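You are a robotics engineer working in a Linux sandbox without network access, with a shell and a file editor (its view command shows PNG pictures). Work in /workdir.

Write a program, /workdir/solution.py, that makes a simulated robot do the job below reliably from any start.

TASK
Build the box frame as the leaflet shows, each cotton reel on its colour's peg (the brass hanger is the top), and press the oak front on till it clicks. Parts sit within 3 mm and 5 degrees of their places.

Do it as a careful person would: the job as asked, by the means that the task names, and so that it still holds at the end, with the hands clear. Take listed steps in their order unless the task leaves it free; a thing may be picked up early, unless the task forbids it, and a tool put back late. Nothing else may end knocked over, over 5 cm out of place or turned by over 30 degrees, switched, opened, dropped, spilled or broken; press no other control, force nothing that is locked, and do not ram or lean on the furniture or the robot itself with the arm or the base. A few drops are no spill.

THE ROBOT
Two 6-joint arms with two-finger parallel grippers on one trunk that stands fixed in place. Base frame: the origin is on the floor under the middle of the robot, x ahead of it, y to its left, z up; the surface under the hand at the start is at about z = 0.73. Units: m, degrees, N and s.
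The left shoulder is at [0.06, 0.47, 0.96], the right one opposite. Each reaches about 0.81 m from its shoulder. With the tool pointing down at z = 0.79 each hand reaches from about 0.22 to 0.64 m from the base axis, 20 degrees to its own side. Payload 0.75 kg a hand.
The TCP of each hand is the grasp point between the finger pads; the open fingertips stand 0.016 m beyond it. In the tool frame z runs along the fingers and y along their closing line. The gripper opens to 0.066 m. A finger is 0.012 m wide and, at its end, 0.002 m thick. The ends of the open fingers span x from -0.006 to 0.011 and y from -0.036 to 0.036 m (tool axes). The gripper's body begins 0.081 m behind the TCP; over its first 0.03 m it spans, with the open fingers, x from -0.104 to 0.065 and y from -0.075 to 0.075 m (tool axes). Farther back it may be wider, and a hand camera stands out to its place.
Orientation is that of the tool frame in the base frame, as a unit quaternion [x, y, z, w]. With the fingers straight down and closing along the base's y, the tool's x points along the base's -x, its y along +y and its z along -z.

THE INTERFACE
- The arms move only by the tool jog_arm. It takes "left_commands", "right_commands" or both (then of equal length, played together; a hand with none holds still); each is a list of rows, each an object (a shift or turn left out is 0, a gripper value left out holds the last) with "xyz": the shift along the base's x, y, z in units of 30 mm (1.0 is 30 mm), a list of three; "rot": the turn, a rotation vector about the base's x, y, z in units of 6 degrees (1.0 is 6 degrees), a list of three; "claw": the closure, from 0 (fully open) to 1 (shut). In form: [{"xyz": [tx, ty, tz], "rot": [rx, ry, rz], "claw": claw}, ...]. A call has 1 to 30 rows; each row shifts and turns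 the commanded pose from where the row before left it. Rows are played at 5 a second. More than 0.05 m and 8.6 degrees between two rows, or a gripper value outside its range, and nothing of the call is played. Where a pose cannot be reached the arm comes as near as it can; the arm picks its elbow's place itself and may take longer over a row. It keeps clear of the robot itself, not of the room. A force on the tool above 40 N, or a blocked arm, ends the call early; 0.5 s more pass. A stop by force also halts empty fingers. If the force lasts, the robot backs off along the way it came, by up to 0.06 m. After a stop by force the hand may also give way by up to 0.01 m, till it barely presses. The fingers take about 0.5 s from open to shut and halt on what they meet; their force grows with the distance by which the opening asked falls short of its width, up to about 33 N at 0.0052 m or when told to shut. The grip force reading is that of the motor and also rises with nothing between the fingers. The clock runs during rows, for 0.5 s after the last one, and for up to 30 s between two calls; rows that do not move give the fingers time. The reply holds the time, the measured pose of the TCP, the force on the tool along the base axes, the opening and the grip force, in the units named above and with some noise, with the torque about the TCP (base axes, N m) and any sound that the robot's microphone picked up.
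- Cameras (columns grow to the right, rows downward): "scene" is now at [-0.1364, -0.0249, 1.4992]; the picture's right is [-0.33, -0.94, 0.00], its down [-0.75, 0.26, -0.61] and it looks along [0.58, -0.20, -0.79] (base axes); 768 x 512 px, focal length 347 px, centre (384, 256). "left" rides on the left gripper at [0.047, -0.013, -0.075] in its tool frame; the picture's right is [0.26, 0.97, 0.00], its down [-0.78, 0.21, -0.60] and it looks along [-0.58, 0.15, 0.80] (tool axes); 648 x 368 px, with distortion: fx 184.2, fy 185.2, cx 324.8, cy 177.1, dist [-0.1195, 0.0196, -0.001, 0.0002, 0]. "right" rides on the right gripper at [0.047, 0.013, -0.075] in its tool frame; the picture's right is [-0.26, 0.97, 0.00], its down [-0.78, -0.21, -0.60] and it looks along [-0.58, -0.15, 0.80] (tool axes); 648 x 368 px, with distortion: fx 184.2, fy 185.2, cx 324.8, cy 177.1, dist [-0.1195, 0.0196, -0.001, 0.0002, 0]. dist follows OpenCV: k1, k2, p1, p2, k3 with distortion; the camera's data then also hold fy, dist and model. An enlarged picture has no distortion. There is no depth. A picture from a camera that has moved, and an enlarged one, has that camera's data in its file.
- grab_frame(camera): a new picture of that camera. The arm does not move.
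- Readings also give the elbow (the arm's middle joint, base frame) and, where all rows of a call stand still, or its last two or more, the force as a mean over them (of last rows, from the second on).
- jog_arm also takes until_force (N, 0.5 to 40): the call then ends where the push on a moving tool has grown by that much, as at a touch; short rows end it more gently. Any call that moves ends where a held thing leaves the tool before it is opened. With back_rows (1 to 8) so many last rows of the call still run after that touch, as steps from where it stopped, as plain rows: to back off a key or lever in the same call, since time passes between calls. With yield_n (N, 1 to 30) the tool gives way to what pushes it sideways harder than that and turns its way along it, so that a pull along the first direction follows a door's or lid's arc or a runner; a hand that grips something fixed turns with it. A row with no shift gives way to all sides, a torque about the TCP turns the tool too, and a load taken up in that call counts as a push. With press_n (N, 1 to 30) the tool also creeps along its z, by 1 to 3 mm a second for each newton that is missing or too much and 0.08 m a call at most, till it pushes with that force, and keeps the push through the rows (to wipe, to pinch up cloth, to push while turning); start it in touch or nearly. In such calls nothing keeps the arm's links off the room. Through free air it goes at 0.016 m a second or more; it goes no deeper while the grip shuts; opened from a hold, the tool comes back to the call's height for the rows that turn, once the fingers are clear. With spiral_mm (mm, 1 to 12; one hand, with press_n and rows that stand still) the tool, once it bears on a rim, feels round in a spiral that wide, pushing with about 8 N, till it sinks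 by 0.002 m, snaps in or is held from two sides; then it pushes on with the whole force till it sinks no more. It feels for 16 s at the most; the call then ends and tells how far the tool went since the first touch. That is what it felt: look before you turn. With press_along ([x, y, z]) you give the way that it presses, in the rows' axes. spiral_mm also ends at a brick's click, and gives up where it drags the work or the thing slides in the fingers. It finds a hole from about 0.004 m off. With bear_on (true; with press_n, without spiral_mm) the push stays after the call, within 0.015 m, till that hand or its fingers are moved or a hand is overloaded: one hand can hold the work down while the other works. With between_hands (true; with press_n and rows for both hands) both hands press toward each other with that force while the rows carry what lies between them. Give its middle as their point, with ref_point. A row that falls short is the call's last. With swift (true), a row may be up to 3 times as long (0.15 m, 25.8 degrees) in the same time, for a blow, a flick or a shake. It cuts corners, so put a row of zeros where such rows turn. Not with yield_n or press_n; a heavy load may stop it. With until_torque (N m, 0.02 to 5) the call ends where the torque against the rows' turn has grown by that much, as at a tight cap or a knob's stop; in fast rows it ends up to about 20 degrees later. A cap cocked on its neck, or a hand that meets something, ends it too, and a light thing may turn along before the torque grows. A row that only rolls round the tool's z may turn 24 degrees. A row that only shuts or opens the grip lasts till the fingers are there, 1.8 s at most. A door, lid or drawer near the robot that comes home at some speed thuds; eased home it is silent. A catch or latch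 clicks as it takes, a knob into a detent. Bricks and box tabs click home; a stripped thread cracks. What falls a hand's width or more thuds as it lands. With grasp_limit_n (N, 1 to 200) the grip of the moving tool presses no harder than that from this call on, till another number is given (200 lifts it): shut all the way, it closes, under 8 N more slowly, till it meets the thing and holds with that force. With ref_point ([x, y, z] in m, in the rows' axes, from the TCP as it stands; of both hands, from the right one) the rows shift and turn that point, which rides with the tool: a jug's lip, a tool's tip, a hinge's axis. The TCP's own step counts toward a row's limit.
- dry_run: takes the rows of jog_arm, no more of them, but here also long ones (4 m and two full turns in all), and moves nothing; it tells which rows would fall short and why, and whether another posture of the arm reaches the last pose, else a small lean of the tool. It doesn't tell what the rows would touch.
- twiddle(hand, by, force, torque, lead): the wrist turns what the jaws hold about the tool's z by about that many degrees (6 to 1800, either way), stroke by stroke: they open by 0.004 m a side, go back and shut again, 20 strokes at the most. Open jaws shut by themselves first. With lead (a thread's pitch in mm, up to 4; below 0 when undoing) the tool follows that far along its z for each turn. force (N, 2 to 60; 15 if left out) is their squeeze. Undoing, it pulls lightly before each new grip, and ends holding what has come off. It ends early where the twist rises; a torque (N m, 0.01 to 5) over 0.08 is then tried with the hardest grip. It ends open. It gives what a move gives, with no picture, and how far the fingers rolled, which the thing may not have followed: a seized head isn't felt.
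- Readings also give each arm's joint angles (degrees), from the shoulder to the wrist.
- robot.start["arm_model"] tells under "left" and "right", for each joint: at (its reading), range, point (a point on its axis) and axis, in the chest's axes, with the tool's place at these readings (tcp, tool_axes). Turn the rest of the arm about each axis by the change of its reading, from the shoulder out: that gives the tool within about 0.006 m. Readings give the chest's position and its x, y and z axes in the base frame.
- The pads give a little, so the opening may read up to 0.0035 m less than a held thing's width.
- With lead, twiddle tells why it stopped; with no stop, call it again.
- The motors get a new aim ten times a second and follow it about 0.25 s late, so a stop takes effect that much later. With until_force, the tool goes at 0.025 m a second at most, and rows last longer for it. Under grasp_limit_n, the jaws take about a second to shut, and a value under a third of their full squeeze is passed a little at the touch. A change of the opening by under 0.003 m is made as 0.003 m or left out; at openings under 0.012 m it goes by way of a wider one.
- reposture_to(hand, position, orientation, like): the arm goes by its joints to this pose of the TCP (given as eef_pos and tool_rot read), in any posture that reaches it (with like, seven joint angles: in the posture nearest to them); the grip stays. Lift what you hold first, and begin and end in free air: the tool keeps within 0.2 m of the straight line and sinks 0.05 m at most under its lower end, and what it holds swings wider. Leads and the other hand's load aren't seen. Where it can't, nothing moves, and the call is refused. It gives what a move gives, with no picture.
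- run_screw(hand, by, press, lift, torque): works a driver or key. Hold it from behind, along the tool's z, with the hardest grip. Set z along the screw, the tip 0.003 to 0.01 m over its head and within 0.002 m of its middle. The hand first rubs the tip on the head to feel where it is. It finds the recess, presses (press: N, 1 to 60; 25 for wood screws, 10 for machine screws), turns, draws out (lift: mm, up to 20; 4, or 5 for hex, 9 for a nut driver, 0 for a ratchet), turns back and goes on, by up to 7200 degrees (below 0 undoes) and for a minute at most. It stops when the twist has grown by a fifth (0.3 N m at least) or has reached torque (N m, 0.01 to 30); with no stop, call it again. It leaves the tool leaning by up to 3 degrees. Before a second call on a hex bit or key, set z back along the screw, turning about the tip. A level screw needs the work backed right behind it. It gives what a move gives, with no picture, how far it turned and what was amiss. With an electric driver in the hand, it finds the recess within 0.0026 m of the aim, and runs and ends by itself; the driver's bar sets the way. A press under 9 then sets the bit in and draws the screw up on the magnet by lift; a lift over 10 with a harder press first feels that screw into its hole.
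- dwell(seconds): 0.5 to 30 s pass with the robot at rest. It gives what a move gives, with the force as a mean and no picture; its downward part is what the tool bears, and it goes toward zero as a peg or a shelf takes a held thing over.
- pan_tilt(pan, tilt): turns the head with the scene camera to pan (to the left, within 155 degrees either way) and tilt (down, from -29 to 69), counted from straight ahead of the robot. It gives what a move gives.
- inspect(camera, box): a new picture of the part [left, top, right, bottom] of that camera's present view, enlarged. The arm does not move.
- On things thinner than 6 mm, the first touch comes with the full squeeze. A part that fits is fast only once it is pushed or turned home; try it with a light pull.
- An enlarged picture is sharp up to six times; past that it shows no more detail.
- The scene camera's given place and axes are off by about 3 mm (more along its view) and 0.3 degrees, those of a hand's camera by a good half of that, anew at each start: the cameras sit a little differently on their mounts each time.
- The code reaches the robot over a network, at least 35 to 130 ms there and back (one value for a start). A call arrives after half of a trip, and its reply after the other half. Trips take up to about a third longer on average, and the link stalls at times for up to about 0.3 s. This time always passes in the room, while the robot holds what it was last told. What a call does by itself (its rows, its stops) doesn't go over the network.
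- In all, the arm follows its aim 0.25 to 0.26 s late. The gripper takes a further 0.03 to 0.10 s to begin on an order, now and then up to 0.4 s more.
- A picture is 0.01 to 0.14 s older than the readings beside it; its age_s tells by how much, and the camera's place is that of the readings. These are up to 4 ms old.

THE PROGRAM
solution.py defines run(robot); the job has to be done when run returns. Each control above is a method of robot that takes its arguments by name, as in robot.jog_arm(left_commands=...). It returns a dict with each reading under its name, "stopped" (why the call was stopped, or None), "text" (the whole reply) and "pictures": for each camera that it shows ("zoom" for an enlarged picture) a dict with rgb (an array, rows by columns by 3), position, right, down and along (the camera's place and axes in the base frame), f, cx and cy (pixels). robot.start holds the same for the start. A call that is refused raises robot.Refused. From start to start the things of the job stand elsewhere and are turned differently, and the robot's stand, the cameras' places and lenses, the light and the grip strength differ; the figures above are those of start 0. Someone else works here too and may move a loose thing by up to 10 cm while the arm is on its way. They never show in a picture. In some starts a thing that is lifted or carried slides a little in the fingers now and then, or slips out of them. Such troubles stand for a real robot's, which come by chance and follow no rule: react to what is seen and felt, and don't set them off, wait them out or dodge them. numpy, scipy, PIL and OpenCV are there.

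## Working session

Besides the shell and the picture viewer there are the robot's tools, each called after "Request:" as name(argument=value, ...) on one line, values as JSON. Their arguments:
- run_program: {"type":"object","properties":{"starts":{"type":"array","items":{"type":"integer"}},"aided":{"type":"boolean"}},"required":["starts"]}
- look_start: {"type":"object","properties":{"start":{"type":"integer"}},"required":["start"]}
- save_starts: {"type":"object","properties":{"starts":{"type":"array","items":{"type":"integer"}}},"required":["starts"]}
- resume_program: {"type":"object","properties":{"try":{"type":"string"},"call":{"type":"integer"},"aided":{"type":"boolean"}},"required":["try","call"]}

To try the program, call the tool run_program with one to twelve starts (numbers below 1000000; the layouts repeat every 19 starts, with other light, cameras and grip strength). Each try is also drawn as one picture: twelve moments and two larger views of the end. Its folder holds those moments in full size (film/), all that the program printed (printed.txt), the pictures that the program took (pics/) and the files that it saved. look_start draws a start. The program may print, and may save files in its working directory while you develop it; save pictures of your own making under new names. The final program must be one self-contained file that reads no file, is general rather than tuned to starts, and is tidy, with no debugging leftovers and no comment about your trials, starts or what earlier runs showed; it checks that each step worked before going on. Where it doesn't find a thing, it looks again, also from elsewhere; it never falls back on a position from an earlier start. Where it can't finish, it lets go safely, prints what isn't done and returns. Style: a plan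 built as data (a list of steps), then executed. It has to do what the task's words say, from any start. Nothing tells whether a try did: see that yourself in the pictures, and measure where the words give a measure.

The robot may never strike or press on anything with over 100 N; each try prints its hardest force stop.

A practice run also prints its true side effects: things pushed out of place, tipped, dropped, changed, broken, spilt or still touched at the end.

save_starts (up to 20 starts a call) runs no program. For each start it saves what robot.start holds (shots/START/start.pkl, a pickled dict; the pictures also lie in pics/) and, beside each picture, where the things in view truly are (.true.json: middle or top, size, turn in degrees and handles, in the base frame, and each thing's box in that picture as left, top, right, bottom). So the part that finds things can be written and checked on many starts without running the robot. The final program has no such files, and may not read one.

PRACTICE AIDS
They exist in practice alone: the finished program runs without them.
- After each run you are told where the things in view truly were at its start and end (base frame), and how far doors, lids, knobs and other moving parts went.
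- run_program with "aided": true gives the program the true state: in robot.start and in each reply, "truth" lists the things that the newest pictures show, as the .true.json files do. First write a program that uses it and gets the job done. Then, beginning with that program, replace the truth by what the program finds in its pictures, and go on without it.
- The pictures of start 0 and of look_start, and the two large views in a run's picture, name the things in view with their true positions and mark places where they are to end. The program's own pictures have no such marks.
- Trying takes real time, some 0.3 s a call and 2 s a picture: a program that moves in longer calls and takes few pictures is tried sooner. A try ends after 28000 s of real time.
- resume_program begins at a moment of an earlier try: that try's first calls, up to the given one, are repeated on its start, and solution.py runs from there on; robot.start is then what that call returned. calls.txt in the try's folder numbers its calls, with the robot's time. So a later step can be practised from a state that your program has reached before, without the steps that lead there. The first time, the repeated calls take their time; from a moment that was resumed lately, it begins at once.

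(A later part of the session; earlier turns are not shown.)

```bash
cd /workdir && cat dev/d_vision.py dev/e_finder.py
```

```text
# ---------------------------------------------------------------- pictures, and fitting bodies to their edges

def camera_pose(picture):
    u, _, vt = np.linalg.svd(np.column_stack([picture["right"], picture["down"], picture["along"]]))
    T = shift(*picture["position"])
    T[:3, :3] = u @ vt
    return T


class View:
    """A picture with the pose that its camera is believed to have."""

    def __init__(self, picture, camera):
        self.camera, self.T = camera, camera.T
        self.rgb = cv2.GaussianBlur(np.asarray(picture["rgb"], np.float32), (0, 0), 0.6)
        self.size = np.array(self.rgb.shape[1::-1])
        self.focal = np.array([picture["f"], picture.get("fy", picture["f"])])
        self.centre = np.array([picture["cx"], picture["cy"]]) - 0.5
        self.lens = np.array(picture.get("dist", np.zeros(5)), float)

    @property
    def eye(self):
        return self.T[:3, 3]

    def distort(self, xy):
        k1, k2, p1, p2, k3 = self.lens
        x, y = xy[..., 0], xy[..., 1]
        r = x * x + y * y
        return np.stack([x * k + 2 * p1 * x * y + p2 * (r + 2 * x * x),
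                         y * k + p1 * (r + 2 * y * y) + 2 * p2 * x * y], -1)

    def project(self, points):
        p = apply(inv(self.T), points)
        return self.distort(p[..., :2] / np.maximum(p[..., 2:], 1e-3)) * self.focal + self.centre

    def rays(self, pixels):
        seen = xy = (np.asarray(pixels) - self.centre) / self.focal
        for _ in range(25 if self.lens.any() else 0):
            xy = xy + 0.8 * (seen - self.distort(xy))
        return unit(np.concatenate([xy, np.ones_like(xy[..., :1])], -1)) @ self.T[:3, :3].T

    def on_plane(self, pixels, z):
        rays = self.rays(pixels)
        return self.eye + rays * (z - self.eye[2]) / rays[..., 2:]

    def shows(self, pixels, margin=3):
        return ((pixels > margin) & (pixels < self.size - 1 - margin)).all(-1)

    def sample(self, pixels):
        return cv2.remap(self.rgb, np.float32(np.clip(pixels, -9, 9999)), None, cv2.INTER_CUBIC,
                         borderMode=cv2.BORDER_REPLICATE)


# Brightness counts for less than hue, since shadows change it.
WEIGH_COLOUR = np.array([[1 / 3, 1 / 3, 1 / 3], [1.1, 0, -1.1], [0.9, -1.8, 0.9]]).T


class Edges:
    """The edge points of a body that a view should show, and how well the picture answers beside each."""
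    PITCH = 0.5

    def __init__(self, view, body, T, others, reach, most=900):
        points, R = apply(T, body.points), T[:3, :3]
        facing = np.einsum("nkj,nj->nk", body.normals, unit(view.eye - points) @ R) > 0.0
        sharp = (body.normals[:, 0] * body.normals[:, 1]).sum(1) < 0.85
        ids = np.flatnonzero(facing.any(1) & (sharp | ~facing.all(1)) & view.shows(view.project(points), 4))
        ids = ids[::1 + len(ids) // (4 * most)]
        points = points[ids]
        at = view.project(points)
        along = view.project(points + 1e-5 * body.tangents[ids] @ R.T) - at
        span = norm(along) * 1e5 * body.lengths[ids]
        across = unit(along)[:, ::-1] * [1, -1]
        beside = [view.rays(at + offset * across) for offset in (0.3, -0.3, 1.5, -1.5, 6, -6)]
        depth, colour, owner = cast(view.eye, np.vstack([unit(points - view.eye), *beside]), [(body, T), *others])
        depth, owner, colour = depth.reshape(7, -1), owner.reshape(7, -1), (colour @ WEIGH_COLOUR).reshape(7, -1, 3)
        distance = norm(points - view.eye)
        close, wide, widest = colour[1::2] - colour[2::2]
        hidden = (depth[0] < distance - 0.3 * MM) | ((owner > 0) & (depth < distance - 2 * MM))[:5].any(0)
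        strength = (wide * wide).sum(1)
        keep = np.flatnonzero(~hidden & (norm(close) > 0.2) & (norm(wide) > 0.2) & (span > 0.7)
                              & ((close * wide).sum(1) > 0.45 * strength) & (np.abs((widest * wide).sum(1)) < 1.7 * strength)
                              & ((widest * wide).sum(1) > -0.3 * strength))
        keep = keep[np.unique(np.linspace(0, len(keep) - 1, min(most, len(keep))).astype(int))]
        self.ids, self.points, self.at, self.across = ids[keep], points[keep], at[keep], across[keep]
        self.contrast = wide[keep]
        self.weight = np.clip(span[keep] / 4, 0, 1) * np.clip(norm(self.contrast) / 0.6, 0, 1)
        self.reach, self.view = reach, view
        moves = np.stack([((view.project(self.points + 1e-5 * e) - self.at) * self.across).sum(1) * 1e5
                          for e in np.eye(3)], 1)
        self.slopes = np.hstack([moves, np.cross(self.points - T[:3, 3], moves)])
        self.answer = self.read_profiles() if len(keep) else np.zeros((0, 4 * reach + 1))

    def read_profiles(self):
        """The change of colour across each edge, as a share of the expected one, at offsets within reach."""
        offsets = np.arange(-self.reach - 1, self.reach + 1.01, self.PITCH)
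        line = self.at[:, None] + offsets[:, None] * self.across[:, None]
        beside = (self.across[:, ::-1] * [-1, 1])[:, None]
        rgb = sum(self.view.sample(line + k * beside) for k in (-1, 0, 1)) / 3
        self.colours = rgb
        change = (rgb[:, 4:] - rgb[:, :-4]) / (gaussian_filter1d(rgb, 12, axis=1)[:, 2:-2] + 6) @ WEIGH_COLOUR
        ahead = np.einsum("nsc,nc->ns", change, unit(self.contrast))
        aside = np.sqrt(np.maximum((change ** 2).sum(2) - ahead ** 2, 0))
        return (ahead - 0.3 * aside) / (0.6 * np.clip(norm(self.contrast), 0.3, 1.5))[:, None]

    def nearest(self, window):
        """For each point the offset of the best edge near it, and how strong that is (0: none)."""
        r = self.answer
        offsets = (np.arange(1, r.shape[1] - 1) * self.PITCH) - self.reach
        peak = (r[:, 1:-1] >= r[:, :-2]) & (r[:, 1:-1] > r[:, 2:]) & (r[:, 1:-1] > 0.2) & (np.abs(offsets) <= window)
        merit = np.where(peak, np.minimum(r[:, 1:-1], 1.2) * np.exp(-(offsets / window) ** 2), 0)
        rows, k = np.arange(len(r)), merit.argmax(1)
        a, b, c = r[rows, k], r[rows, k + 1], r[rows, k + 2]
        fine = np.clip(0.5 * (a - c) / np.minimum(a - 2 * b + c, -1e-6), -0.5, 0.5)
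        return offsets[k] + fine * self.PITCH, np.where(merit[rows, k] > 0, np.clip(b / 0.6, 0, 1), 0)

    def search(self, freedom, rng):
        """The likeliest step, in units of the columns of freedom, by a narrowing random search."""
        pick = rng.permutation(len(self.at))[:300]
        slopes, weight, answer = self.slopes[pick] @ freedom, self.weight[pick], np.clip(self.answer[pick], 0, 0.7)
        answer[:, [0, -1]] = 0
        count = freedom.shape[1]
        stiffness = slopes.T @ slopes / len(pick)
        steps = np.vstack([np.zeros(count), rng.normal(size=(900, count))])
        for blur in np.geomspace(max(self.reach / 7, 1), 0.7, 6):
            soft = gaussian_filter1d(maximum_filter1d(answer, 1 + 2 * int(blur), axis=1), blur / self.PITCH, axis=1)
            jitter = np.linalg.cholesky(np.linalg.inv(stiffness / (0.7 * blur) ** 2 + 5 * np.eye(count)))
            for _ in range(2):
                k = np.clip(np.rint((steps @ slopes.T + self.reach) / self.PITCH), 0, soft.shape[1] - 1).astype(int)
                merit = soft[np.arange(len(pick)), k] @ weight / weight.sum() - 0.003 * (steps ** 2).sum(1)
                best = steps[np.argsort(-merit)[:25]]
                steps = np.vstack([best, np.repeat(best, 12, 0) + rng.normal(size=(300, count)) @ jitter.T])
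        return best[0]


SLACK, FAIR_MATCH = 0.45 * MM, 0.42


class Fit:
    """A body's pose in a view, sought near a guess. The columns of freedom are the guess's likely errors."""

    def __init__(self, view, body, guess, freedom, others=()):
        self.T, self.spread = guess, freedom @ freedom.T
        self.match = self.count = self.expected = 0.0
        rng = np.random.default_rng(0)
        step = np.zeros(freedom.shape[1])
        edges = Edges(view, body, guess, others, 4, 300)
        if len(edges.at) < 8:
            return
        reach = int(np.clip(2.5 * np.percentile(norm(edges.slopes @ freedom), 80), 4, 70))
        for share in (1, 0.3) if reach > 15 else (1,):
            edges = Edges(view, body, self.T, others, max(4, int(reach * share)), 300)
            if len(edges.at) < 8:
                return
            step += share * edges.search(share * freedom, rng)
            self.T = nudged(guess, freedom @ step)
        slack = np.clip(SLACK * np.median(norm(edges.slopes[:, :3])), 1.2, 2.5)
        for window in (2.5 * slack, 1.7 * slack):
            self.edges = edges = Edges(view, body, self.T, others, int(window + 2))
            if len(edges.at) < 8:
                return
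            offset, strength = edges.nearest(window)
            slopes, more = edges.slopes @ freedom, np.zeros_like(step)
            for scale in window * np.array([0.5, 0.35, 0.25, 0.2, 0.2]):
                weight = edges.weight * strength / (1 + ((offset - slopes @ more) / scale) ** 2)
                stiffness = slopes.T @ (slopes * weight[:, None]) + np.eye(len(step))
                more = np.linalg.solve(stiffness, slopes.T @ (weight * offset) - step)
            step += more
            self.T = nudged(guess, freedom @ step)
        self.miss = offset - slopes @ more
        self.good = (strength > 0) & (np.abs(self.miss) < slack)
        self.count, self.expected = edges.weight @ self.good, edges.weight.sum()
        bearings = np.arange(12) * 15 * DEG
        facing = edges.weight[:, None] * (edges.across @ [np.cos(bearings), np.sin(bearings)]) ** 4
        overall = self.count / self.expected
        self.match = (overall + ((self.good @ facing + 6 * overall) / (facing.sum(0) + 6)).min()) / 2
        self.spread = freedom @ np.linalg.inv(stiffness) @ freedom.T

    def passes(self, least=FAIR_MATCH):
        return self.match > least and self.count > 12


def loose(shifts, turns, T=None):
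    """Freedom for a Fit: errors along and about the base's axes or those of T, in mm and degrees."""
    R = np.eye(3) if T is None else T[:3, :3]
    return np.kron(np.eye(2), R) * np.r_[np.ones(3) * shifts * MM, np.ones(3) * turns * DEG]


# ---------------------------------------------------------------- finding bodies on the table by their colours

CHART_WIDTH = 0.36
CHART_MIDDLES = (-0.48, -0.12, 0.24)


def tints(log_colours):
    """Colours as points whose distance tells how unlike they are, whatever the shade."""
    return np.log(np.exp(log_colours) + 25) @ (WEIGH_COLOUR * [2.2, 3.4, 3.4])


class Chart(View):
    """A view of the table around a point, its colours balanced on the table top."""

    def __init__(self, picture, camera, middle):
        super().__init__(picture, camera)
        self.middle = middle
        at = self.project(self.middle + grid(0.2, 0.3, 0.01))
        shown = self.shows(at)
        seen = np.log(np.maximum(self.sample(at[shown | (shown.sum() < 30)][None])[0], 1))
        plain = np.median(seen, 0)
        for _ in range(4):
            plain = np.median(seen[np.argsort(norm((seen - plain) @ WEIGH_COLOUR))[:len(seen) // 3]], 0)
        self.tints = np.float32(tints(np.log(np.maximum(self.rgb, 1)) - plain + np.log(COLOURS["table"])))

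    def swatch(self, body, T, others=(), most=120):
        """Points on and around the body, the tints expected there, and their weights."""
        at = self.project(apply(T, body.corners))
        low, size = at.min(0), np.ptp(at, axis=0)
        pitch = np.sqrt(size.prod()) / 40
        u, v = (np.arange(a - 7 * pitch, a + b + 7 * pitch, pitch) for a, b in zip(low, size))
        rays = self.rays(np.stack(np.meshgrid(u, v), -1).reshape(-1, 2))
        depth, colour, owner = cast(self.eye, rays, [(body, T)] + list(others))
        near = cv2.dilate(np.uint8(owner == 0).reshape(len(v), -1), np.ones((9, 9))).ravel() > 0
        depth = np.where(owner < 0, (TABLE - self.eye[2]) / rays[:, 2], depth)
        rng = np.random.default_rng(0)
        inside = rng.permutation(np.flatnonzero(owner == 0))[:most * 2 // 3]
        around = rng.permutation(np.flatnonzero(near & (owner != 0)))[:most // 3]
        ids = np.r_[inside, around]
        weight = np.repeat([0.7 / max(len(inside), 1), 0.3 / max(len(around), 1)], [len(inside), len(around)])
        return self.eye + rays[ids] * depth[ids, None], np.float32(tints(colour[ids])), np.float32(weight)

    def likeness(self, swatch, offsets=np.zeros((1, 3))):
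        """How well (1 at best) the swatch suits the picture when it is shifted by each offset."""
        points, expected, weight = swatch
        if not len(points):
            return np.zeros(len(offsets))
        p = np.float32(apply(inv(self.T), points))[None] + np.float32(offsets @ self.T[:3, :3])[:, None]
        at = p[..., :2] / p[..., 2:] * np.float32(self.focal) + np.float32(self.centre)
        seen = cv2.remap(self.tints, at, None, cv2.INTER_NEAREST).transpose(0, 2, 1)
        overall = 0.4 * norm(seen @ weight - weight @ expected) ** 2 + 1e-3
        seen, expected = seen - (seen @ weight)[..., None], (expected - weight @ expected).T
        return 2 * ((seen * expected) @ weight).sum(1) / (((seen ** 2 + expected ** 2) @ weight).sum(1) + overall)

    def bears(self, swatch, material):
        """Whether the picture has a material's colour where the swatch has it."""
        points, expected, _ = swatch
        own = norm((expected - tints(np.log(COLOURS[material]))) * [0.6, 1, 1]) < 0.55
        if not own.any():
            return False
        seen = cv2.remap(self.tints, np.float32(self.project(points[own]))[None], None, cv2.INTER_LINEAR)[0]
        rivals = tints(np.log([COLOURS[name] for name in (material, "table", *REEL_COLOURS)]))
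        unlike = norm((rivals[0] + np.median(seen - expected[own], 0) - rivals) * [0.7, 1, 1])
        return unlike[0] < min(2.2, unlike.min() + 0.3)

    def candidates(self, body, rests, others, count):
        """The likeliest (likeness, pose) in the chart; rests are the ways that the body may lie at the origin."""
        offsets = grid(0.3, CHART_WIDTH / 4, np.clip(norm(body.high - body.low) / 40, 3 * MM, 12 * MM))
        found = []
        for side in (-1, 1):
            poses = [shift(self.middle[0], self.middle[1] + side * CHART_WIDTH / 4) @ rest for rest in rests]
            scores = np.array([self.likeness(self.swatch(body, T), offsets) for T in poses])
            for other, T in others:
                inside = apply(inv(T), poses[0][:3, 3] + offsets)[:, :2]
                scores[:, ((inside > other.low[:2]) & (inside < other.high[:2])).all(1)] = -1
            for _ in range(count):
                k, g = np.unravel_index(scores.argmax(), scores.shape)
                found.append((scores[k, g], shift(*offsets[g]) @ poses[k]))
                scores[:, norm(offsets - offsets[g]) < 0.02] = -1
        return found

    def evidence(self, material, others):
        """Maps at half size: how much more a pixel looks like a material than like what is known there; its depth."""
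        u, v = np.meshgrid(*(np.arange(0.5, n - 1, 2) for n in self.size))
        depth, known, _ = cast(self.eye, self.rays(np.dstack([u, v]).reshape(-1, 2)), others)
        seen = cv2.resize(self.tints, u.shape[::-1], interpolation=cv2.INTER_AREA).reshape(-1, 3)

        def odds(colour):
            return np.log(0.05 + sum(np.exp(-2 * abs(shade) - 3 * norm(seen - tints(colour - shade)) ** 2)
                                     for shade in (-0.25, 0, 0.25, 0.5, 0.75)))

        own = np.log(COLOURS[material])
        gain = np.maximum(odds(own), odds(own - 0.4)) - odds(known)
        return np.float32(gain.reshape(u.shape)), np.float32(depth.reshape(u.shape))


def tumbled(kind, charts, others):
    """Poses, turned any way, in which a thing would account for spots of its colour in all the charts at once."""
    rng, solid = np.random.default_rng(0), kind.hull.solids[0]
    ways = rng.uniform(solid.low, solid.high, (60, 3))
    outward = ways @ solid.planes[:, :3].T / -solid.planes[:, 3]
    points, normals = ways / outward.max(1)[:, None], solid.planes[outward.argmax(1), :3]
    normals = normals / -solid.planes[outward.argmax(1), 3:]
    maps = [chart.evidence(kind.mark, others) for chart in charts]

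    def score(guesses, blur):
        R = Rotation.from_euler("xyz", guesses[:, 3:]).inv().as_matrix()
        spots, total = guesses[:, None, :3] + points @ R, 0
        for chart, (gain, depth) in zip(charts, maps):
            at = np.float32(np.clip(chart.project(spots) / 2 - 0.25, -9, 9999))
            shown = norm(chart.eye - spots) < cv2.remap(depth, at, None, cv2.INTER_NEAREST) + 2 * MM
            area = np.maximum(((normals @ R) * unit(chart.eye - spots)).sum(2), 0) * shown * (spots[..., 2] > TABLE - MM)
            total += (area * cv2.remap(cv2.GaussianBlur(gain, (0, 0), blur), at, None, cv2.INTER_LINEAR)).sum(1)
        return total

    guesses = []
    for chart, (gain, _) in zip(charts, maps):
        chance = np.maximum(cv2.GaussianBlur(gain, (0, 0), 3), 0.01).astype(float) ** 2
        v, u = np.unravel_index(rng.choice(gain.size, 10000, p=chance.ravel() / chance.sum()), gain.shape)
        middles = chart.on_plane(2 * np.column_stack([u, v]), TABLE + rng.uniform(0.003, 0.075, (len(u), 1)))
        turns = rng.normal(size=(len(u), 3)) * [0.3, 0.15, 9] + rng.integers(4, size=(len(u), 1)) * [np.pi / 2, 0, 0]
        guesses += list(np.hstack([np.clip(middles, chart.middle - [0.27, 0.26, 0], chart.middle + [0.27, 0.26, 1]), turns]))
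    guesses = np.array(guesses)
    guesses = guesses[np.argsort(-score(guesses, 3))]
    cells = np.rint(guesses[:, [0, 1, 3]] / [0.03, 0.03, np.pi / 4])
    guesses = np.repeat(guesses[np.sort(np.unique(cells, axis=0, return_index=True)[1])[:100]], 2, 0)
    jitter = np.r_[5 * MM * np.ones(3), np.minimum(0.015 / (solid.high - solid.low)[[2, 0, 0]], 0.4)]
    for share in np.geomspace(1, 0.15, 30):
        tries = guesses[:, None] + share * jitter * rng.normal(size=(len(guesses), 20, 6)) * np.linspace(0, 1, 20)[:, None]
        guesses = tries[np.arange(len(tries)), score(tries.reshape(-1, 6), 0.5 + 2 * share).reshape(-1, 20).argmax(1)]
    return [pose(guess[:3], Rotation.from_euler("xyz", guess[3:]).as_rotvec()) for guess in guesses[np.argsort(-score(guesses, 1))]]


def grid(half_x, half_y, pitch):
    x, y = np.meshgrid(np.arange(-half_x, half_x + 1e-6, pitch), np.arange(-half_y, half_y + 1e-6, pitch))
    return np.column_stack([x.ravel(), y.ravel(), np.zeros(x.size)])
```

```bash
cd /workdir && cat dev/f_belief.py dev/g_robot.py dev/h_kinds.py
```

```text
# ---------------------------------------------------------------- what is believed about poses, and how surely

class Belief:
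    """One Kalman filter over the errors of all poses and joint readings."""

    def __init__(self):
        self.spread, self.members = np.zeros((0, 0)), []

    def enrol(self, member, freedom):
        first = len(self.spread)
        self.spread = block_diag(self.spread, freedom @ freedom.T)
        self.members.append(member)
        return slice(first, len(self.spread))

    def snapshot(self):
        """A function that brings back the belief as it is now."""
        spread, states = self.spread.copy(), [dict(vars(member)) for member in self.members]

        def restore():
            self.spread = spread.copy()
            for member, state in zip(self.members, states):
                vars(member).update(state)
        return restore

    def learn(self, slopes, step, before, after):
        """Take in that slopes @ errors was found to be step, its spread narrowing from before to after."""
        gain = np.linalg.solve(before, slopes @ self.spread).T
        self.spread -= gain @ (before - after) @ gain.T
        self.spread = (self.spread + self.spread.T) / 2
        for member in self.members:
            member.correct(gain[member.slot] @ step)

    def recast(self, slot, rows, freedom):
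        """The errors in a slot become rows @ errors, plus fresh ones."""
        self.spread[slot] = rows @ self.spread
        self.spread[:, slot] = self.spread @ rows.T
        self.spread[slot, slot] += freedom @ freedom.T

    def fade(self, slot, keep, freedom):
        """The errors in a slot shrink to these shares, and fresh ones are added."""
        self.recast(slot, np.eye(len(self.spread))[slot] * np.reshape(keep, (-1, 1)), freedom)


def lever(origin, point):
    """Turns a step about origin into the same motion as a step about point."""
    M = np.eye(6)
    M[:3, 3:] = np.cross(np.eye(3), point - origin).T
    return M


class Frame:
    """An uncertain pose, in the room or on a carrier; its errors are counted along its own axes."""

    def __init__(self, belief, local, freedom, carrier=None):
        self.belief, self.local, self.carrier = belief, local, carrier
        self.slot = belief.enrol(self, freedom)

    @property
    def T(self):
        return self.carrier.T @ self.local if self.carrier else self.local

    def slopes(self, point):
        """How each error in the belief moves this frame, as a step about a point."""
        T = self.T
        slopes = self.carrier.slopes(point) if self.carrier else np.zeros((6, len(self.belief.spread)))
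        slopes[:, self.slot] = lever(T[:3, 3], point) @ np.kron(np.eye(2), T[:3, :3])
        return slopes

    def correct(self, step):
        self.local = self.local @ pose(step[:3], step[3:])

    def blur(self, freedom):
        self.belief.fade(self.slot, 1, freedom)

    def put(self, local, freedom, carrier=None):
        self.local, self.carrier = local, carrier
        self.belief.fade(self.slot, 0, freedom)

    def pass_to(self, carrier):
        """It stays where it is, and from now on moves with another carrier."""
        T = self.T
        rows = self.slopes(T[:3, 3]) - (carrier.slopes(T[:3, 3]) if carrier else 0)
        self.belief.recast(self.slot, np.kron(np.eye(2), T[:3, :3].T) @ rows, loose(0, 0))
        self.local, self.carrier = (inv(carrier.T) @ T if carrier else T), carrier


# ---------------------------------------------------------------- cameras and arms

class Camera(Frame):
    def __init__(self, robot, belief, name, picture, local, freedom, carrier=None):
        super().__init__(belief, local, freedom, carrier)
        self.robot, self.name, self.whole = robot, name, View(picture, self)

    def enlarge(self, box):
        return self.robot.inspect(camera=self.name, box=[int(round(v)) for v in box])["pictures"]["zoom"]

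    def enlarge_at(self, point, width):
        """A picture that shows so many metres around a point."""
        self.whole.T = self.T
        size = self.whole.size
        half = size / 2 * np.clip(width * self.whole.focal[0] / apply(inv(self.T), point)[2] / size[0], 1 / 6, 0.9)
        middle = np.clip(self.whole.project(point), half, size - half)
        return self.enlarge([*(middle - half), *(middle + half)])


HAND_VIEW = (224, 10, 424, 240)
JOINT_ERROR = np.array([0.7, 1.0, 1.0, 2.2, 2.0, 2.5]) * DEG
JOINT_PLAY = np.array([0.11, 0.18, 0.25, 0.25, 0.25, 0.25]) * DEG
RUN_UP = np.array([0.3, 0.9, 0.8, 0.6, 0.8, 0.6]) * DEG
FULL_OPENING, EMPTY = 66 * MM, 1.5 * MM


def lead(q, lean):
    """How far the aims must be ahead of the joints against sag and friction; lean is the way each joint last went."""
    reach = UPPER_ARM * np.sin(q[1] + ELBOW_BEND) + FOREARM * np.sin(q[1] + q[2])
    return (lean * [0.1, 0.4 + 1.7 * reach, 0.42, 0.05, 0.18, 0.08] - np.array([0, 3.5 * reach - 0.8, 0.3, 0, 0, 0])) * DEG


class Arm:
    """One arm. Its true joint angles are the read ones plus a lasting error and a changing play."""

    def __init__(self, robot, belief, side, on_reply):
        self.robot, self.belief, self.side, self.on_reply = robot, belief, side, on_reply
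        self.errors = np.zeros((2, 6))
        self.slot = belief.enrol(self, np.diag(np.r_[JOINT_ERROR, JOINT_PLAY]))
        self.q, self.lean = read_joints(side, robot.start), np.zeros(6)
        self.aim, self.seen_at = self.q + lead(self.q, self.lean), self.q
        self.read(robot.start)
        picture = robot.start["pictures"][side]
        self.camera = Camera(robot, belief, side, picture, inv(self.T) @ camera_pose(picture), loose(1.8, 0.25), self)

    @property
    def posture(self):
        return self.q + self.errors.sum(0)

    @property
    def T(self):
        return forward(self.side, self.posture)

    def slopes(self, point):
        slopes = np.zeros((6, len(self.belief.spread)))
        slopes[:, self.slot] = np.tile(lever(self.T[:3, 3], point) @ jacobian(self.side, self.posture), 2)
        return slopes

    def correct(self, step):
        self.errors = self.errors + step.reshape(2, 6)

    def read(self, reply):
        self.q, self.width = read_joints(self.side, reply), reply[self.side + "_gripper_width"]
        self.push = reply[self.side + "_force"][2]

    def drift(self):
        """The farther the arm has gone since the last picture, the less is known of its play."""
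        way, self.seen_at = self.q - self.seen_at, self.q
        keep = np.exp(-np.abs(way) / (15 * DEG) - norm(way) / (60 * DEG) - min(0.05, norm(way) / (10 * DEG)))
        self.errors[1] *= keep
        self.belief.fade(self.slot, np.r_[np.ones(6), keep], np.diag(np.r_[np.zeros(6), JOINT_PLAY * np.sqrt(1 - keep ** 2)]))

    def bodies(self, posture=None, width=None):
        frames = joint_frames(self.side, self.posture if posture is None else posture)
        hand = hand_body(round((self.width if width is None else width) / MM))
        return [(hand, frames[-1]), (LINK, frames[2]), (LINK, frames[1])]

    def suits(self, posture, spare):
        q = posture - self.errors[0]
        return ((q > JOINT_LOW + spare).all() and (q < JOINT_HIGH - spare * np.array([1, 0.4, 1, 1, 1, 1])).all()
                and q[2] > 26 * DEG + spare and q[4] > 9 * DEG + spare and abs(q[3]) < 126 * DEG - spare)

    def posture_for(self, T, spare=6 * DEG):
        """The true joint angles that put the tool at T with some room left to move, or None."""
        posture = inverse(self.side, T)
        return posture if posture is not None and self.suits(posture, spare) else None

    def reach(self, T):
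        posture = self.posture_for(T, -2 * DEG)
        if posture is None:
            raise Trouble(f"the {self.side} hand cannot reach that far")
        return posture

    def send(self, aims, opening=None, **options):
        """Play joint aims as rows of jog_arm."""
        path = [self.aim]
        for aim in aims:
            step = step_between(forward(self.side, path[-1]), forward(self.side, aim))
            path += list(np.linspace(path[-1], aim, 2 + int(max(norm(step[:3]) / 0.047, norm(step[3:]) / (8 * DEG))))[1:])
        for first in range(0, len(path) - 1, 30):
            poses = [forward(self.side, q) for q in path[first:first + 31]]
            steps = [step_between(a, b) for a, b in zip(poses, poses[1:])]
            rows = [{"xyz": (s[:3] / 0.03).tolist(), "rot": (s[3:] / (6 * DEG)).tolist()} for s in steps]
            if opening is not None:
                rows[0]["claw"] = float(np.clip(1 - opening / FULL_OPENING, 0, 1))
            reply = self.robot.jog_arm(**{self.side + "_commands": rows}, **options)
            self.aim = path[first + len(rows)]
            self.on_reply(reply)
            if reply["stopped"]:
                self.aim, self.lean = self.q, np.array([0, 0.6, 0.6, 0, 0, 0])
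                raise Trouble(f"the {self.side} arm was stopped: {reply['stopped']}")

    def advance(self, moves, opening=None):
        """Make joint moves, one a row."""
        aims, q = [self.aim], self.q
        for move in moves:
            lean = self.lean + np.minimum(np.abs(6 * move / RUN_UP), 1) ** 2 * (np.sign(move) - self.lean)
            aims.append(aims[-1] + move + lead(q + move, lean) - lead(q, self.lean))
            q, self.lean = q + move, lean
        self.send(aims[1:] + aims[-1:], opening)

    def follow(self, postures, pace=0.025, opening=None):
        """Go through postures, by at most pace metres a row."""
        moves, here = [], self.posture
        for posture in postures:
            speed = np.max([np.abs(jacobian(self.side, q) @ (posture - here)) for q in (here, posture)], 0)
            count = int(np.ceil(max(norm(speed[:3]), 0.22 * norm(speed[3:]), 0.2 * np.abs(posture - here).max(), 1e-9)
                                / pace))
            moves += [(posture - here) / count] * count
            here = posture
        self.advance(moves, opening)

    def slide(self, goal, pace=0.012):
        """Go straight to a pose nearby."""
        self.follow([self.reach(T) for T in between(self.T, goal, pitch=pace)[1:]], pace)

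    def is_at(self, goal, within):
        miss = step_between(self.T, goal)
        return max(norm(miss[:2]), abs(miss[2]) / 4, 0.03 * norm(miss[3:5]), 0.11 * abs(miss[5])) < within

    def run_up(self, posture):
        """A posture just above another one, from where every joint goes on the way that it goes in a descent."""
        sink = np.linalg.solve(jacobian(self.side, posture), [0, 0, -8 * MM, 0, 0, 0])
        return posture - np.copysign(np.maximum(np.abs(sink), RUN_UP), sink + 0.05 * RUN_UP)

    def settle(self, goal, within=0.5 * MM):
        """Come to a pose nearby with the same run-up each time, so that friction leaves the same error."""
        for count, share in enumerate((1, 0.9, 0.7, 0.6, 0.6, 0.6)):
            if self.is_at(goal, within * (1 + 0.15 * count)):
                return
            end = self.posture + share * (self.reach(goal) - self.posture)
            start = self.run_up(end)
            self.follow([start, *np.linspace(start, end, 4)], 0.014)

    def grip(self, opening, **options):
        self.send([self.aim] * 3, opening, **options)


# ---------------------------------------------------------------- kinds of things, and ways to hold them

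Grasp = namedtuple("Grasp", "tool width cost")       # tool: the tool's pose in the thing's frame
Kind = namedtuple("Kind", "body hull mark rests twins grasps pattern", defaults=([np.eye(4)], [], None))
FINGERTIP = np.array([2.9, 0, 16]) * MM


def grasp(point, heading, lean, width, cost, beyond=0):
    """From above, with the fingertips at a point or so far beyond it (mm), leaning about the closing line (degrees)."""
    tool = pose(np.array(point) * MM, (0, 0, heading * DEG)) @ turn(y=np.pi - lean * DEG)
    return Grasp(tool @ shift(*beyond * MM * UP - FINGERTIP), width * MM, cost + (lean / 35) ** 2)


def rolled(grasps, *angles):
    return [g._replace(tool=turn(x=angle * DEG) @ g.tool) for angle in angles for g in grasps]


def headings(step, stop=360, start=0, z=0.0):
    return [pose((0, 0, z), (0, 0, angle * DEG)) for angle in range(start, stop, step)]


def outline(body):
    return Body([(block(*np.column_stack([body.low, body.high]).ravel()), "table")], 10 * MM)


def reel_kind(colour):
    grasps = [grasp((0, 0, 2), heading, lean, 25, 0, 5) for heading in range(0, 360, 15) for lean in range(-56, 57, 8)]
    hull = Body(millimetres([(lathe([(13, -14), (13, 14)], count=10), colour)]), 15 * MM)
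    twins = [heading @ turn(x=flip) for flip in (0, np.pi) for heading in headings(15)]
    return Kind(Body(reel_shape(colour)), hull, colour, [shift(z=TABLE + 14 * MM)], twins, rolled(grasps, 0, 180))


def strip_kind(shape):
    """A standing strip is held by its faces, a lying one by its edges."""
    body = Body(shape)
    end, half, top = body.high / MM
    ways = [(x, heading, lean) for x in np.arange(-6, 7) * 15 if abs(x) < end - 11 and abs(x) != 30
            for heading in (0, 180) for lean in range(-50, 51, 10)]
    faces = [grasp((x, 0, top - depth), heading, lean, 2 * half, (x / 55) ** 2 + (18 - depth) / 8)
             for x, heading, lean in ways for depth in (12, 18)]
    edges = [grasp((x, 0, abs(lean) / 11 - half + z), heading, lean, 2 * top, (x / 45) ** 2 + z / 2)
             for x, heading, lean in ways if abs(x) < end - 18 and abs(lean) < 45 for z in (1, -3)]
    return Kind(body, outline(body), shape[0][1], headings(5, 180, z=TABLE + top * MM), headings(180),
                rolled(faces, 0, 180) + rolled(edges, 90, -90))


def plain_kind(shape, mark, rests):
    body = Body(shape)
    return Kind(body, outline(body), mark, rests)


def rim_grasps(half_x, half_y, z, width):
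    """Across the middle of each side of a frame."""
    return [grasp((x * half_x, y * half_y, z), heading + 90 * x, lean, width, 2 * (lean / 20) ** 2)
            for x, y in ((0, -1), (0, 1), (-1, 0), (1, 0)) for heading in (0, 180) for lean in range(-40, 41, 10)]


LONG_LINING, SHORT_LINING = strip_kind(lining_shape(103, 32.5)), strip_kind(lining_shape(79.5, 27.5))
LONG_DIVIDER, SHORT_DIVIDER = strip_kind(long_divider_shape()), strip_kind(short_divider_shape())
STRIPS = (LONG_LINING, SHORT_LINING, LONG_DIVIDER, SHORT_DIVIDER)
FRONT = plain_kind(front_shape(), "oak", headings(8, 180, z=TABLE))._replace(
    twins=headings(180), grasps=rim_grasps(110, 95, 46.5, 24))
BACK = plain_kind(back_shape(), "brass", headings(8, z=TABLE))._replace(
    hull=blocks_body("board", (-122, 122, -107, 107, 0, 10), (-108, 108, -93, 93, 10, 20), (-20, 20, 107, 136, 0, 4),
                     *[(x - 3, x + 3, y - 3, y + 3, 20, 38) for x, y in PEGS]))
RACK = plain_kind(rack_shape(), "rack", headings(6, z=TABLE))._replace(
    hull=blocks_body("rack", (-65, 65, -142, 141, 0, 6), (-61, -49, -142, 141, 6, 15.5), (49, 61, -142, 141, 6, 15.5)))
LEAFLET = Kind(Body(leaflet_shape()[:1], 8 * MM),
               Body(millimetres([([(x, y, z) for x, z in ((0, 0), (150, 260), (190, 0)) for y in (-210, 210)], "paper")]), 9),
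               "paper", headings(5, 46, -45, TABLE), pattern=Body(leaflet_shape(), 9))
```

```bash
cd /workdir && cat dev/i_bench.py dev/j_planner.py
```

```text
# ---------------------------------------------------------------- the workbench: finding and following things

class Thing(Frame):
    def __init__(self, belief, name, kind):
        super().__init__(belief, np.eye(4), loose(0, 0))
        self.name, self.kind = name, kind
        self.placed = self.known = self.watched = False

    def put(self, local, freedom, carrier=None):
        super().put(local, freedom, carrier)
        self.placed = self.known = True


@lru_cache(32)
def joined(*pieces):
    """One body from several, each given as (body, flattened pose). Each strip puts the felt deeper in the shade."""
    whole = Body([part for body, T in pieces for part in moved(body.parts, np.reshape(T, (4, 4)))])
    for solid in whole.solids:
        if solid.material == "felt":
            solid.colour -= 0.1 * len(pieces[1:])
    return whole


def flat(shifts, spin, T):
    """The freedom (mm, degrees) of a thing at T to slide and spin on the table, along its own axes."""
    return loose((shifts, shifts, 0.2), (0.05, 0.05, spin), inv(T))


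class Bench:
    """The robot and all that it knows of the things in front of it."""

    def __init__(self, robot):
        self.robot, self.belief, self.reply = robot, Belief(), robot.start
        self.arms = self.left, self.right = [Arm(robot, self.belief, side, self.take_in) for side in SHOULDER]
        self.fingers = {arm: Frame(self.belief, np.eye(4), loose(0.3, 0.4), arm) for arm in self.arms}
        self.things, self.head, self.clicked = [], None, False
        self.back, self.rack = self.add("back", BACK), self.add("rack", RACK)
        self.leaflet, self.wall = self.add("leaflet", LEAFLET), self.add("wall", Kind(WALL, WALL, "wall", []))

    def add(self, name, kind):
        self.things.append(Thing(self.belief, name, kind))
        return self.things[-1]

    def take_in(self, reply):
        self.reply = reply
        self.clicked |= any(sound in str(reply.get("heard")) for sound in ("snap", "click"))
        for arm in self.arms:
            arm.read(reply)

    def other(self, arm):
        return self.left if arm is self.right else self.right

    def named(self, name):
        return next((thing for thing in self.things if thing.name == name), None)

    def load(self, carrier):
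        return [thing for thing in self.things if thing.known and thing.carrier is carrier]

    def aim_head(self, pan=-8, tilt=49):
        self.take_in(self.robot.pan_tilt(pan=pan, tilt=tilt))
        picture = self.robot.grab_frame(camera="scene")["pictures"]["scene"]
        self.head = Camera(self.robot, self.belief, "scene", picture, camera_pose(picture), loose((3, 3, 5), 0.3))

    def riders(self, thing):
        """The strips that stand in a thing; they are matched as one body with it."""
        return [t for t in self.load(thing) if len(t.kind.twins) == 2]

    def figure(self, thing):
        pieces = [(thing.kind.body, np.eye(4))] + [(t.kind.body, t.local) for t in self.riders(thing)]
        return joined(*[(body, tuple(T.round(4).ravel())) for body, T in pieces]) if pieces[1:] else thing.kind.body

    def scenery(self, *but):
        """All that may hide a thing or show behind it."""
        things = [t for t in self.things if t.known and t not in but]
        whole = [t for t in things if not set(self.riders(t)) & set(but)]
        skipped = [rider for thing in [*but, *whole] for rider in self.riders(thing)]
        things = [(self.figure(t) if t in whole else t.kind.body, t.T) for t in things if t not in skipped]
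        return things + self.left.bodies() + self.right.bodies() + [(TRUNK, np.eye(4))]

    def grip_axes(self, thing):
        """Turns a step of a held thing about the finger pads, in the tool's axes, into a step in its own frame."""
        return np.kron(np.eye(2), thing.local[:3, :3].T) @ lever(FINGERTIP - 6 * MM * UP, thing.local[:3, 3])

    def doubt(self, thing):
        """How a thing may have shifted unnoticed."""
        if thing.carrier in self.arms:
            return self.grip_axes(thing) @ loose((3, 0.3, 3), (3, 4, 0.3))
        rest = thing.kind.rests[0]
        if thing.carrier is self.rack or abs(thing.T[2, 3] - rest[2, 3]) < 2 * MM:
            return flat(4, 2, thing.T)
        return loose((2, 2, 4), 0.4 / norm(thing.kind.body.high - thing.kind.body.low), inv(thing.T))

    def match(self, view, frame, body, others, least):
        """Fit a body near its believed pose, and learn from that if it matches at least so well."""
        view.T, T = view.camera.T, frame.T
        slopes = frame.slopes(T[:3, 3]) - view.camera.slopes(T[:3, 3])
        floor = loose(0.12 + 0.25 * norm(T[:3, 3] - view.eye), 0.08)
        before = slopes @ self.belief.spread @ slopes.T + floor @ floor.T
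        fit = Fit(view, body, T, np.linalg.cholesky(before), others)
        if fit.passes(least):
            self.belief.learn(slopes, step_between(T, fit.T), before, fit.spread)
        return fit

    def reading(self, thing, views, lead):
        """Fit a thing in each of the views, beginning with one of them; returns the fits and the belief after them."""
        fits = {}
        for view in sorted(views, key=lambda view: view is not lead):
            least = max([FAIR_MATCH] + [0.65 * fit.match for fit in fits.values() if fit.passes()])
            fits[view] = self.match(view, thing, self.figure(thing), self.scenery(thing), least)
        return [fits[view] for view in views], self.belief.snapshot()

    def observe(self, thing, *views):
        """Learn from views of a thing; tells whether it was seen (None: it is hidden).

        Unless it matches well where it should be, it is also sought farther off, beginning with each view in turn.
        """
        doubt, undo, best, weights = self.doubt(thing), self.belief.snapshot(), (-1, [], None), None
        scopes = (1, 3) if thing.carrier in self.arms and views[1:] else (1,)
        for scope, lead in [(0, views[0]), *itertools.product(scopes, views)]:
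            if best[0] < 0.9 - 0.1 * scope:
                undo()
                thing.blur(scope * doubt)
                fits, adopt = self.reading(thing, views, lead)
                weights = weights or [np.clip(fit.expected, 1, 60) for fit in fits]
                score = np.average([fit.match for fit in fits], weights=weights) - 0.07 * scope
                best = max(best, (score, fits, adopt), key=lambda item: item[0])
        _, fits, adopt = best
        adopt()
        if any(fit.passes() for fit in fits):
            return True
        return False if any(fit.expected > 20 and fit.match < 0.35 for fit in fits) else None

    def observe_fingers(self, arm, view):
        hand = hand_body(round(arm.width / MM))
        others = [(Body(hand.parts[2:], 9), arm.T)] + [item for item in self.scenery() if item[0] is not hand]
        self.match(view, self.fingers[arm], Body(finger_shape(arm.width), MM), others, 0.6)

    def chart(self, camera, x, y, width=0.85):
        middle = np.array([x, y, TABLE])
        for arm in self.arms:
            arm.drift()
        return Chart(camera.enlarge_at(middle, width), camera, middle)

    def find_wall(self, chart):
        """The wall on the right ends where the table's hue begins."""
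        x, y = np.meshgrid(np.arange(0.3, 0.6, 0.01), np.arange(-0.85, -0.55, 0.002))
        at = chart.project(np.dstack([x, y, np.full_like(x, TABLE)]))
        hue = np.median(cv2.remap(chart.tints, np.float32(at), None, cv2.INTER_LINEAR)[..., 1:], 1)
        edge = y[np.argmax(norm(hue - tints(np.log(COLOURS["table"]))[1:]) < norm(hue - np.median(hue[:40], 0))), 0]
        self.wall.put(shift(0, edge, TABLE), loose(0, 0))

    def find(self, thing, charts, hints=()):
        """Seek a thing all over the table, and at the poses given as hints."""
        body, others = self.figure(thing), self.scenery(thing)
        pattern = thing.kind.pattern or body
        taken = [(t.kind.hull, t.T) for t in self.things if t.known and t is not thing and t.carrier is None]
        rough = [(score, T, chart) for chart in charts for score, T in chart.candidates(pattern, thing.kind.rests, taken, 3)]
        for T in hints:
            chart = min(charts, key=lambda chart: norm(chart.middle - T[:3, 3]))
            rough.append((chart.likeness(chart.swatch(pattern, T, others, 600))[0], T, chart))
        rough.sort(key=lambda item: -item[0])
        size, best = norm(body.high - body.low), (0, None)
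        freedom = loose((30 * size + 2, 30 * size + 2, 0), (0, 0, 4 if len(thing.kind.rests) > 1 else 0))
        for (_, T, chart), flip in itertools.product(rough[:5], headings(180 if thing is self.back else 360)):
            fit = Fit(chart, body, T @ flip, freedom, others)
            swatch = chart.swatch(pattern, fit.T, others, 1500)
            if fit.count > 10 and chart.bears(swatch, thing.kind.mark):
                merit = fit.match * chart.likeness(swatch)[0]
                best = max(best, (merit, fit.T, chart), key=lambda item: item[0])
        if best[0] > (0.1 if thing is self.leaflet else 0.25):
            thing.put(best[1], flat(8, 1.5, best[1]))
            self.observe(thing, best[2])

    def find_fallen(self, thing, charts):
        """Seek a small part, however it lies, in charts of the same place from several cameras."""
        for landmark in (self.back, self.rack):
            self.observe(landmark, *charts)
        body, others, undo = thing.kind.body, self.scenery(thing), self.belief.snapshot()
        poses = tumbled(thing.kind, charts, others)[:120] + [T for _, T in charts[0].candidates(body, thing.kind.rests, [], 2)]
        poses.sort(key=lambda T: -sum(chart.likeness(chart.swatch(body, T, others, 600))[0] for chart in charts))
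        best = (0.55, undo)
        for T in poses[:25]:
            undo()
            thing.put(T, loose(3, np.minimum(0.4 / (body.high - body.low)[[2, 0, 0]], 10)))
            fits, adopt = self.reading(thing, charts, charts[0])
            if sum(fit.passes() and chart.bears(chart.swatch(body, thing.T, others, 600), thing.kind.mark)
                   for fit, chart in zip(fits, charts)) > 1:
                score = np.average([fit.match for fit in fits], weights=[min(fit.expected, 60) for fit in fits])
                best = max(best, (score, adopt), key=lambda item: item[0])
        best[1]()


# ---------------------------------------------------------------- choosing grasps and routes

Hold = namedtuple("Hold", "cost arm grasp choice")    # choice: the index of the pose that the thing has then
REACH_IN, LET_GO = 14 * MM, 6 * MM                    # how much wider than a thing the fingers open
MEETING_POINTS = [(0.36, 0.0, 0.93), (0.33, -0.09, 0.95), (0.33, 0.09, 0.95), (0.43, 0.0, 0.95)]


def strain(q):
    """What it costs to work in a posture: a stretched arm or a straight or twisted wrist is unsteady."""
    q = q / DEG
    return (max(0, 55 - q[2]) / 13) ** 2 + (max(0, 40 - q[4], q[4] - 108) / 15) ** 2 + (q[3] / 70) ** 2 \
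        + (max(0, abs(q[5]) - 140) / 15) ** 2 + (max(0, q[1] - 62) / 4) ** 2


class Planner:
    def __init__(self, bench):
        self.bench = bench

    def clutter(self, *but):
        """All that stands on the table."""
        things = [t for t in self.bench.things if t.known and t not in but and t.carrier not in self.bench.arms]
        return [(t.kind.hull, t.T) for t in things]

    def obstacles(self, *but):
        return self.clutter(*but) + [(TABLE_TOP, np.eye(4)), (TRUNK, np.eye(4))]

    def outfit(self, arm, posture=None):
        """The hand, the forearm and what the hand holds."""
        bodies = arm.bodies(posture)[:2]
        return bodies + [(t.kind.hull, bodies[0][1] @ t.local) for t in self.bench.load(arm)]

    def room(self, arm, posture, scene):
        return min(clearance(apply(T, body.probes), scene) for body, T in self.outfit(arm, posture))

    def route(self, arm, goal):
        """Postures that lead to the goal, well clear of everything."""
        other, start, rng = self.bench.other(arm), arm.posture, np.random.default_rng(0)
        scene = self.obstacles() + self.outfit(other) + other.bodies()[2:]
        ends = [(q, self.room(arm, q, scene)) for q in (start, goal)]

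        def is_clear(path, margin):
            samples = [a + (b - a) * share for a, b in zip(path, path[1:])
                       for share in np.linspace(1, 0, 2 + int(norm(b - a) / (3 * DEG)))[:-1]]
            return all(self.room(arm, q, scene) > min(margin, *(gap - 2 * MM + 0.03 * norm(q - end) for end, gap in ends))
                       for q in rng.permutation(samples))

        def raised(q, height):
            slopes = jacobian(arm.side, q) * np.repeat([1, 0.15], 3)[:, None]
            return q + np.linalg.solve(slopes.T @ slopes + 1e-4 * np.eye(6), slopes[2] * height)

        for attempt in range(400):
            height = (0, 0.03, 0.06, 0.1, 0.15)[attempt % 5]
            a, b = raised(start, height), raised(goal, height)
            swerve = rng.normal(size=6) * [1, 0.6, 1, 0.3, 0.6, 0.3] * min(attempt // 5 * 2, 25) * DEG
            shares = np.sort(rng.random((2, 6)), 0) if attempt >= 5 else ()
            path = [start, a, *(a + (b - a) * share + swerve for share in shares), b, goal]
            if all(arm.suits(q, 0) for q in path[1:-1]) or attempt == 0:
                if is_clear(path, 0.025 if attempt < 200 else 0.012):
                    return path[1:] if attempt else [goal]
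        raise Trouble(f"no free way for the {arm.side} arm")

    def stance(self, arm, tool, width, scene):
        """What it costs to have the tool at a pose; infinite where it can't be."""
        posture = arm.posture_for(tool)
        if posture is None or arm.posture_for(shift(z=0.05) @ tool) is None:
            return np.inf
        probes = hand_body(round(width / MM)).probes
        near = probes[:, 2] > -34 * MM
        body = clearance(apply(tool, probes[~near]), scene)
        tips = clearance(apply(tool, probes[near]), scene) if body > 7 * MM else 0
        if tips < 0.5 * MM:
            return np.inf
        return strain(posture) + (max(0, 6 - tips / MM) / 3) ** 2 + (max(0, 25 - body / MM) / 9) ** 2

    def holds(self, arm, thing, poses, spare, grasps=None):
        """The ways, cheapest first, in which an arm can hold a thing that lies at one of the poses."""
        scene, costs, found = self.obstacles(thing), {}, []
        for g in grasps or thing.kind.grasps:
            tools, options = np.array(poses) @ g.tool, [(np.inf, 0)]
            for choice in np.flatnonzero(tools[:, 2, 2] < -0.5):
                key = (tools[choice].round(3) + 0.0).tobytes()
                if key not in costs:
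                    costs[key] = self.stance(arm, tools[choice], g.width + spare, scene)
                options.append((costs[key], choice))
            cost, choice = min(options)
            if cost < np.inf:
                found.append(Hold(cost, arm, g, choice))
        return sorted(found, key=lambda hold: hold.cost + hold.grasp.cost)

    def spots(self, thing):
        """Some poses in which a thing stands free on the table."""
        scene, rest = self.clutter(thing), thing.kind.rests[0]
        poses = [shift(x, y) @ rest @ heading for y in np.arange(-0.55, 0.36, 0.05)
                 for x in (0.33, 0.39, 0.45, 0.52) for heading in headings(30, 180)]
        free = [T for T in poses if clearance(apply(T, thing.kind.hull.probes), scene) > 0.025]
        count = min(len(free), max(6, 100 // len(thing.kind.twins)))
        return [free[k * len(free) // count] @ twin for k in range(count) for twin in thing.kind.twins]

    def escort(self, arm, thing, poses, grasps):
        """The cheapest hold with which an arm can take a thing and go along with it through all the poses."""
        scenes = [self.obstacles(thing)] + [self.obstacles(thing, *self.bench.load(thing))] * len(poses)
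        best = Hold(np.inf, arm, None, 0)
        for g in sorted(grasps, key=lambda g: g.cost):
            cost = g.cost
            for T, scene in zip([thing.T, *poses[::-1]], scenes):
                if cost < best.cost:
                    cost = max(cost, g.cost + self.stance(arm, T @ g.tool, g.width + REACH_IN, scene))
            best = Hold(cost, arm, g, 0) if cost < best.cost else best
        return best

    def haul(self, thing, goals, grasps):
        """A hold, and a free path along which it slides a thing over the table to one of the goals."""
        scene, rng, ways = self.clutter(thing, *self.bench.load(thing)), np.random.default_rng(0), []

        def gap(T):
            return clearance(apply(T, thing.kind.hull.probes) + 3 * MM * UP, scene)

        margin = min(12 * MM, gap(thing.T) - MM)
        goals = [goal for goal in goals if gap(goal) > margin]
        for attempt, goal in itertools.product(range(600), goals):
            step = step_between(thing.T, goal)
            swerve = rng.normal(size=6) * [1, 1, 0, 0, 0, 0] * min(attempt, 50) * MM
            stops = [nudged(thing.T, step * share + swerve) for share in np.sort(rng.random((2, 6)), 0) if attempt]
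            path = between(thing.T, *stops, goal)
            if all(gap(T) > margin for T in rng.permutation(path)):
                holds = [self.escort(arm, thing, path, grasps) for arm in self.bench.arms]
                ways += [(hold.cost + len(path) / 5, hold, path) for hold in holds if hold.grasp]
            if ways and attempt > 10 * min(way[1].cost for way in ways) and goal is goals[-1] or len(ways) > 20:
                break
        if not ways:
            raise Trouble(f"there is no room to slide the {thing.name}")
        return min(ways, key=lambda way: way[0])[1:]

    def meeting(self, thing, give, take):
        """The cheapest (cost, pose of the thing) for passing it from one hold to another."""
        scene, options = self.obstacles(thing), []
        roll = turn(x=-np.arctan2(give.grasp.tool[1, 2], -give.grasp.tool[2, 2]) / 2)
        for point, heading, pitch in itertools.product(MEETING_POINTS, headings(20), (0, -20, 20)):
            T = shift(*point) @ heading @ turn(y=pitch * DEG) @ roll
            postures = [hold.arm.posture_for(T @ hold.grasp.tool @ shift(z=z)) for z in (0, -0.05) for hold in (give, take)]
            if all(q is not None for q in postures):
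                options.append((sum(map(strain, postures)) / 2 + abs(pitch) / 50, T, postures))
        for cost, T, postures in sorted(options, key=lambda option: option[0])[:8]:
            giver = self.outfit(give.arm, postures[0])[:2]
            if (min(self.room(hold.arm, q, scene) for hold, q in zip((give, take), postures)) > 0.025
                    and clearance(apply(T, thing.kind.hull.probes), scene) > 0.025
                    and self.room(take.arm, postures[1], giver[1:]) > 0.025):
                return cost, T
        return np.inf, None

    def pairs(self, gives, takes):
        """Pairs of holds, cheapest first, in which the two hands keep apart."""
        ways = unit(np.array([way for way in itertools.product((-6, -3, 0, 3, 6), (-3, 0, 3), range(-4, 5)) if any(way)]))

        def reaches(holds, ways):
            corners = hand_body(30).corners
            corners = np.vstack([corners, corners - 0.04 * UP])
            return np.float32([(apply(hold.grasp.tool, corners) @ ways.T).max(0) for hold in holds])

        taken = reaches(takes, -ways)
        gaps = np.array([-(given + taken).min(1) for given in reaches(gives, ways)]) / MM
        costs = np.add.outer([h.cost + 0.7 * h.grasp.cost for h in gives], [h.cost + h.grasp.cost for h in takes])
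        costs = np.where(gaps > 12, costs + (np.maximum(0, 30 - gaps) / 12) ** 2, np.inf)
        order = zip(*np.unravel_index(np.argsort(costs, axis=None)[:3000], costs.shape))
        return [(costs[i, j], gives[i], takes[j]) for i, j in order if costs[i, j] < np.inf]

    def transfer(self, thing, seats):
        """The cheapest way to bring a thing to one of the seats: (first hold, meeting pose or None, last hold)."""
        arms, picks, places = self.bench.arms, {}, {}
        for arm in arms:
            if thing.carrier is arm:
                picks[arm] = [Hold(0, arm, Grasp(inv(thing.local), arm.width, 0), 0)]
                places[arm] = self.holds(arm, thing, seats, LET_GO, [picks[arm][0].grasp])
            else:
                picks[arm] = [] if thing.carrier in arms else self.holds(arm, thing, [thing.T], REACH_IN)
                places[arm] = self.holds(arm, thing, seats, LET_GO)
        ways = [(np.inf, None)]
        for arm in arms:
            ends = {id(hold.grasp): hold for hold in places[arm]}
            ways += [(pick.cost + pick.grasp.cost + ends[id(pick.grasp)].cost, pick, None, ends[id(pick.grasp)])
                     for pick in picks[arm] if id(pick.grasp) in ends]
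        for giver, taker in (arms, arms[::-1]):
            pairs = self.pairs(picks[giver], places[taker]) if picks[giver] and places[taker] else []
            for cost, give, take in pairs[:8] + pairs[8:400:20] + pairs[400::200]:
                if cost + 3 < min(way[0] for way in ways):
                    more, T = self.meeting(thing, give, take)
                    ways.append((cost + 2.5 + more, give, T, take))
        cost, *way = min(ways, key=lambda way: way[0])
        if cost == np.inf:
            raise Awkward(f"no grasp brings the {thing.name} to its place")
        return way
```

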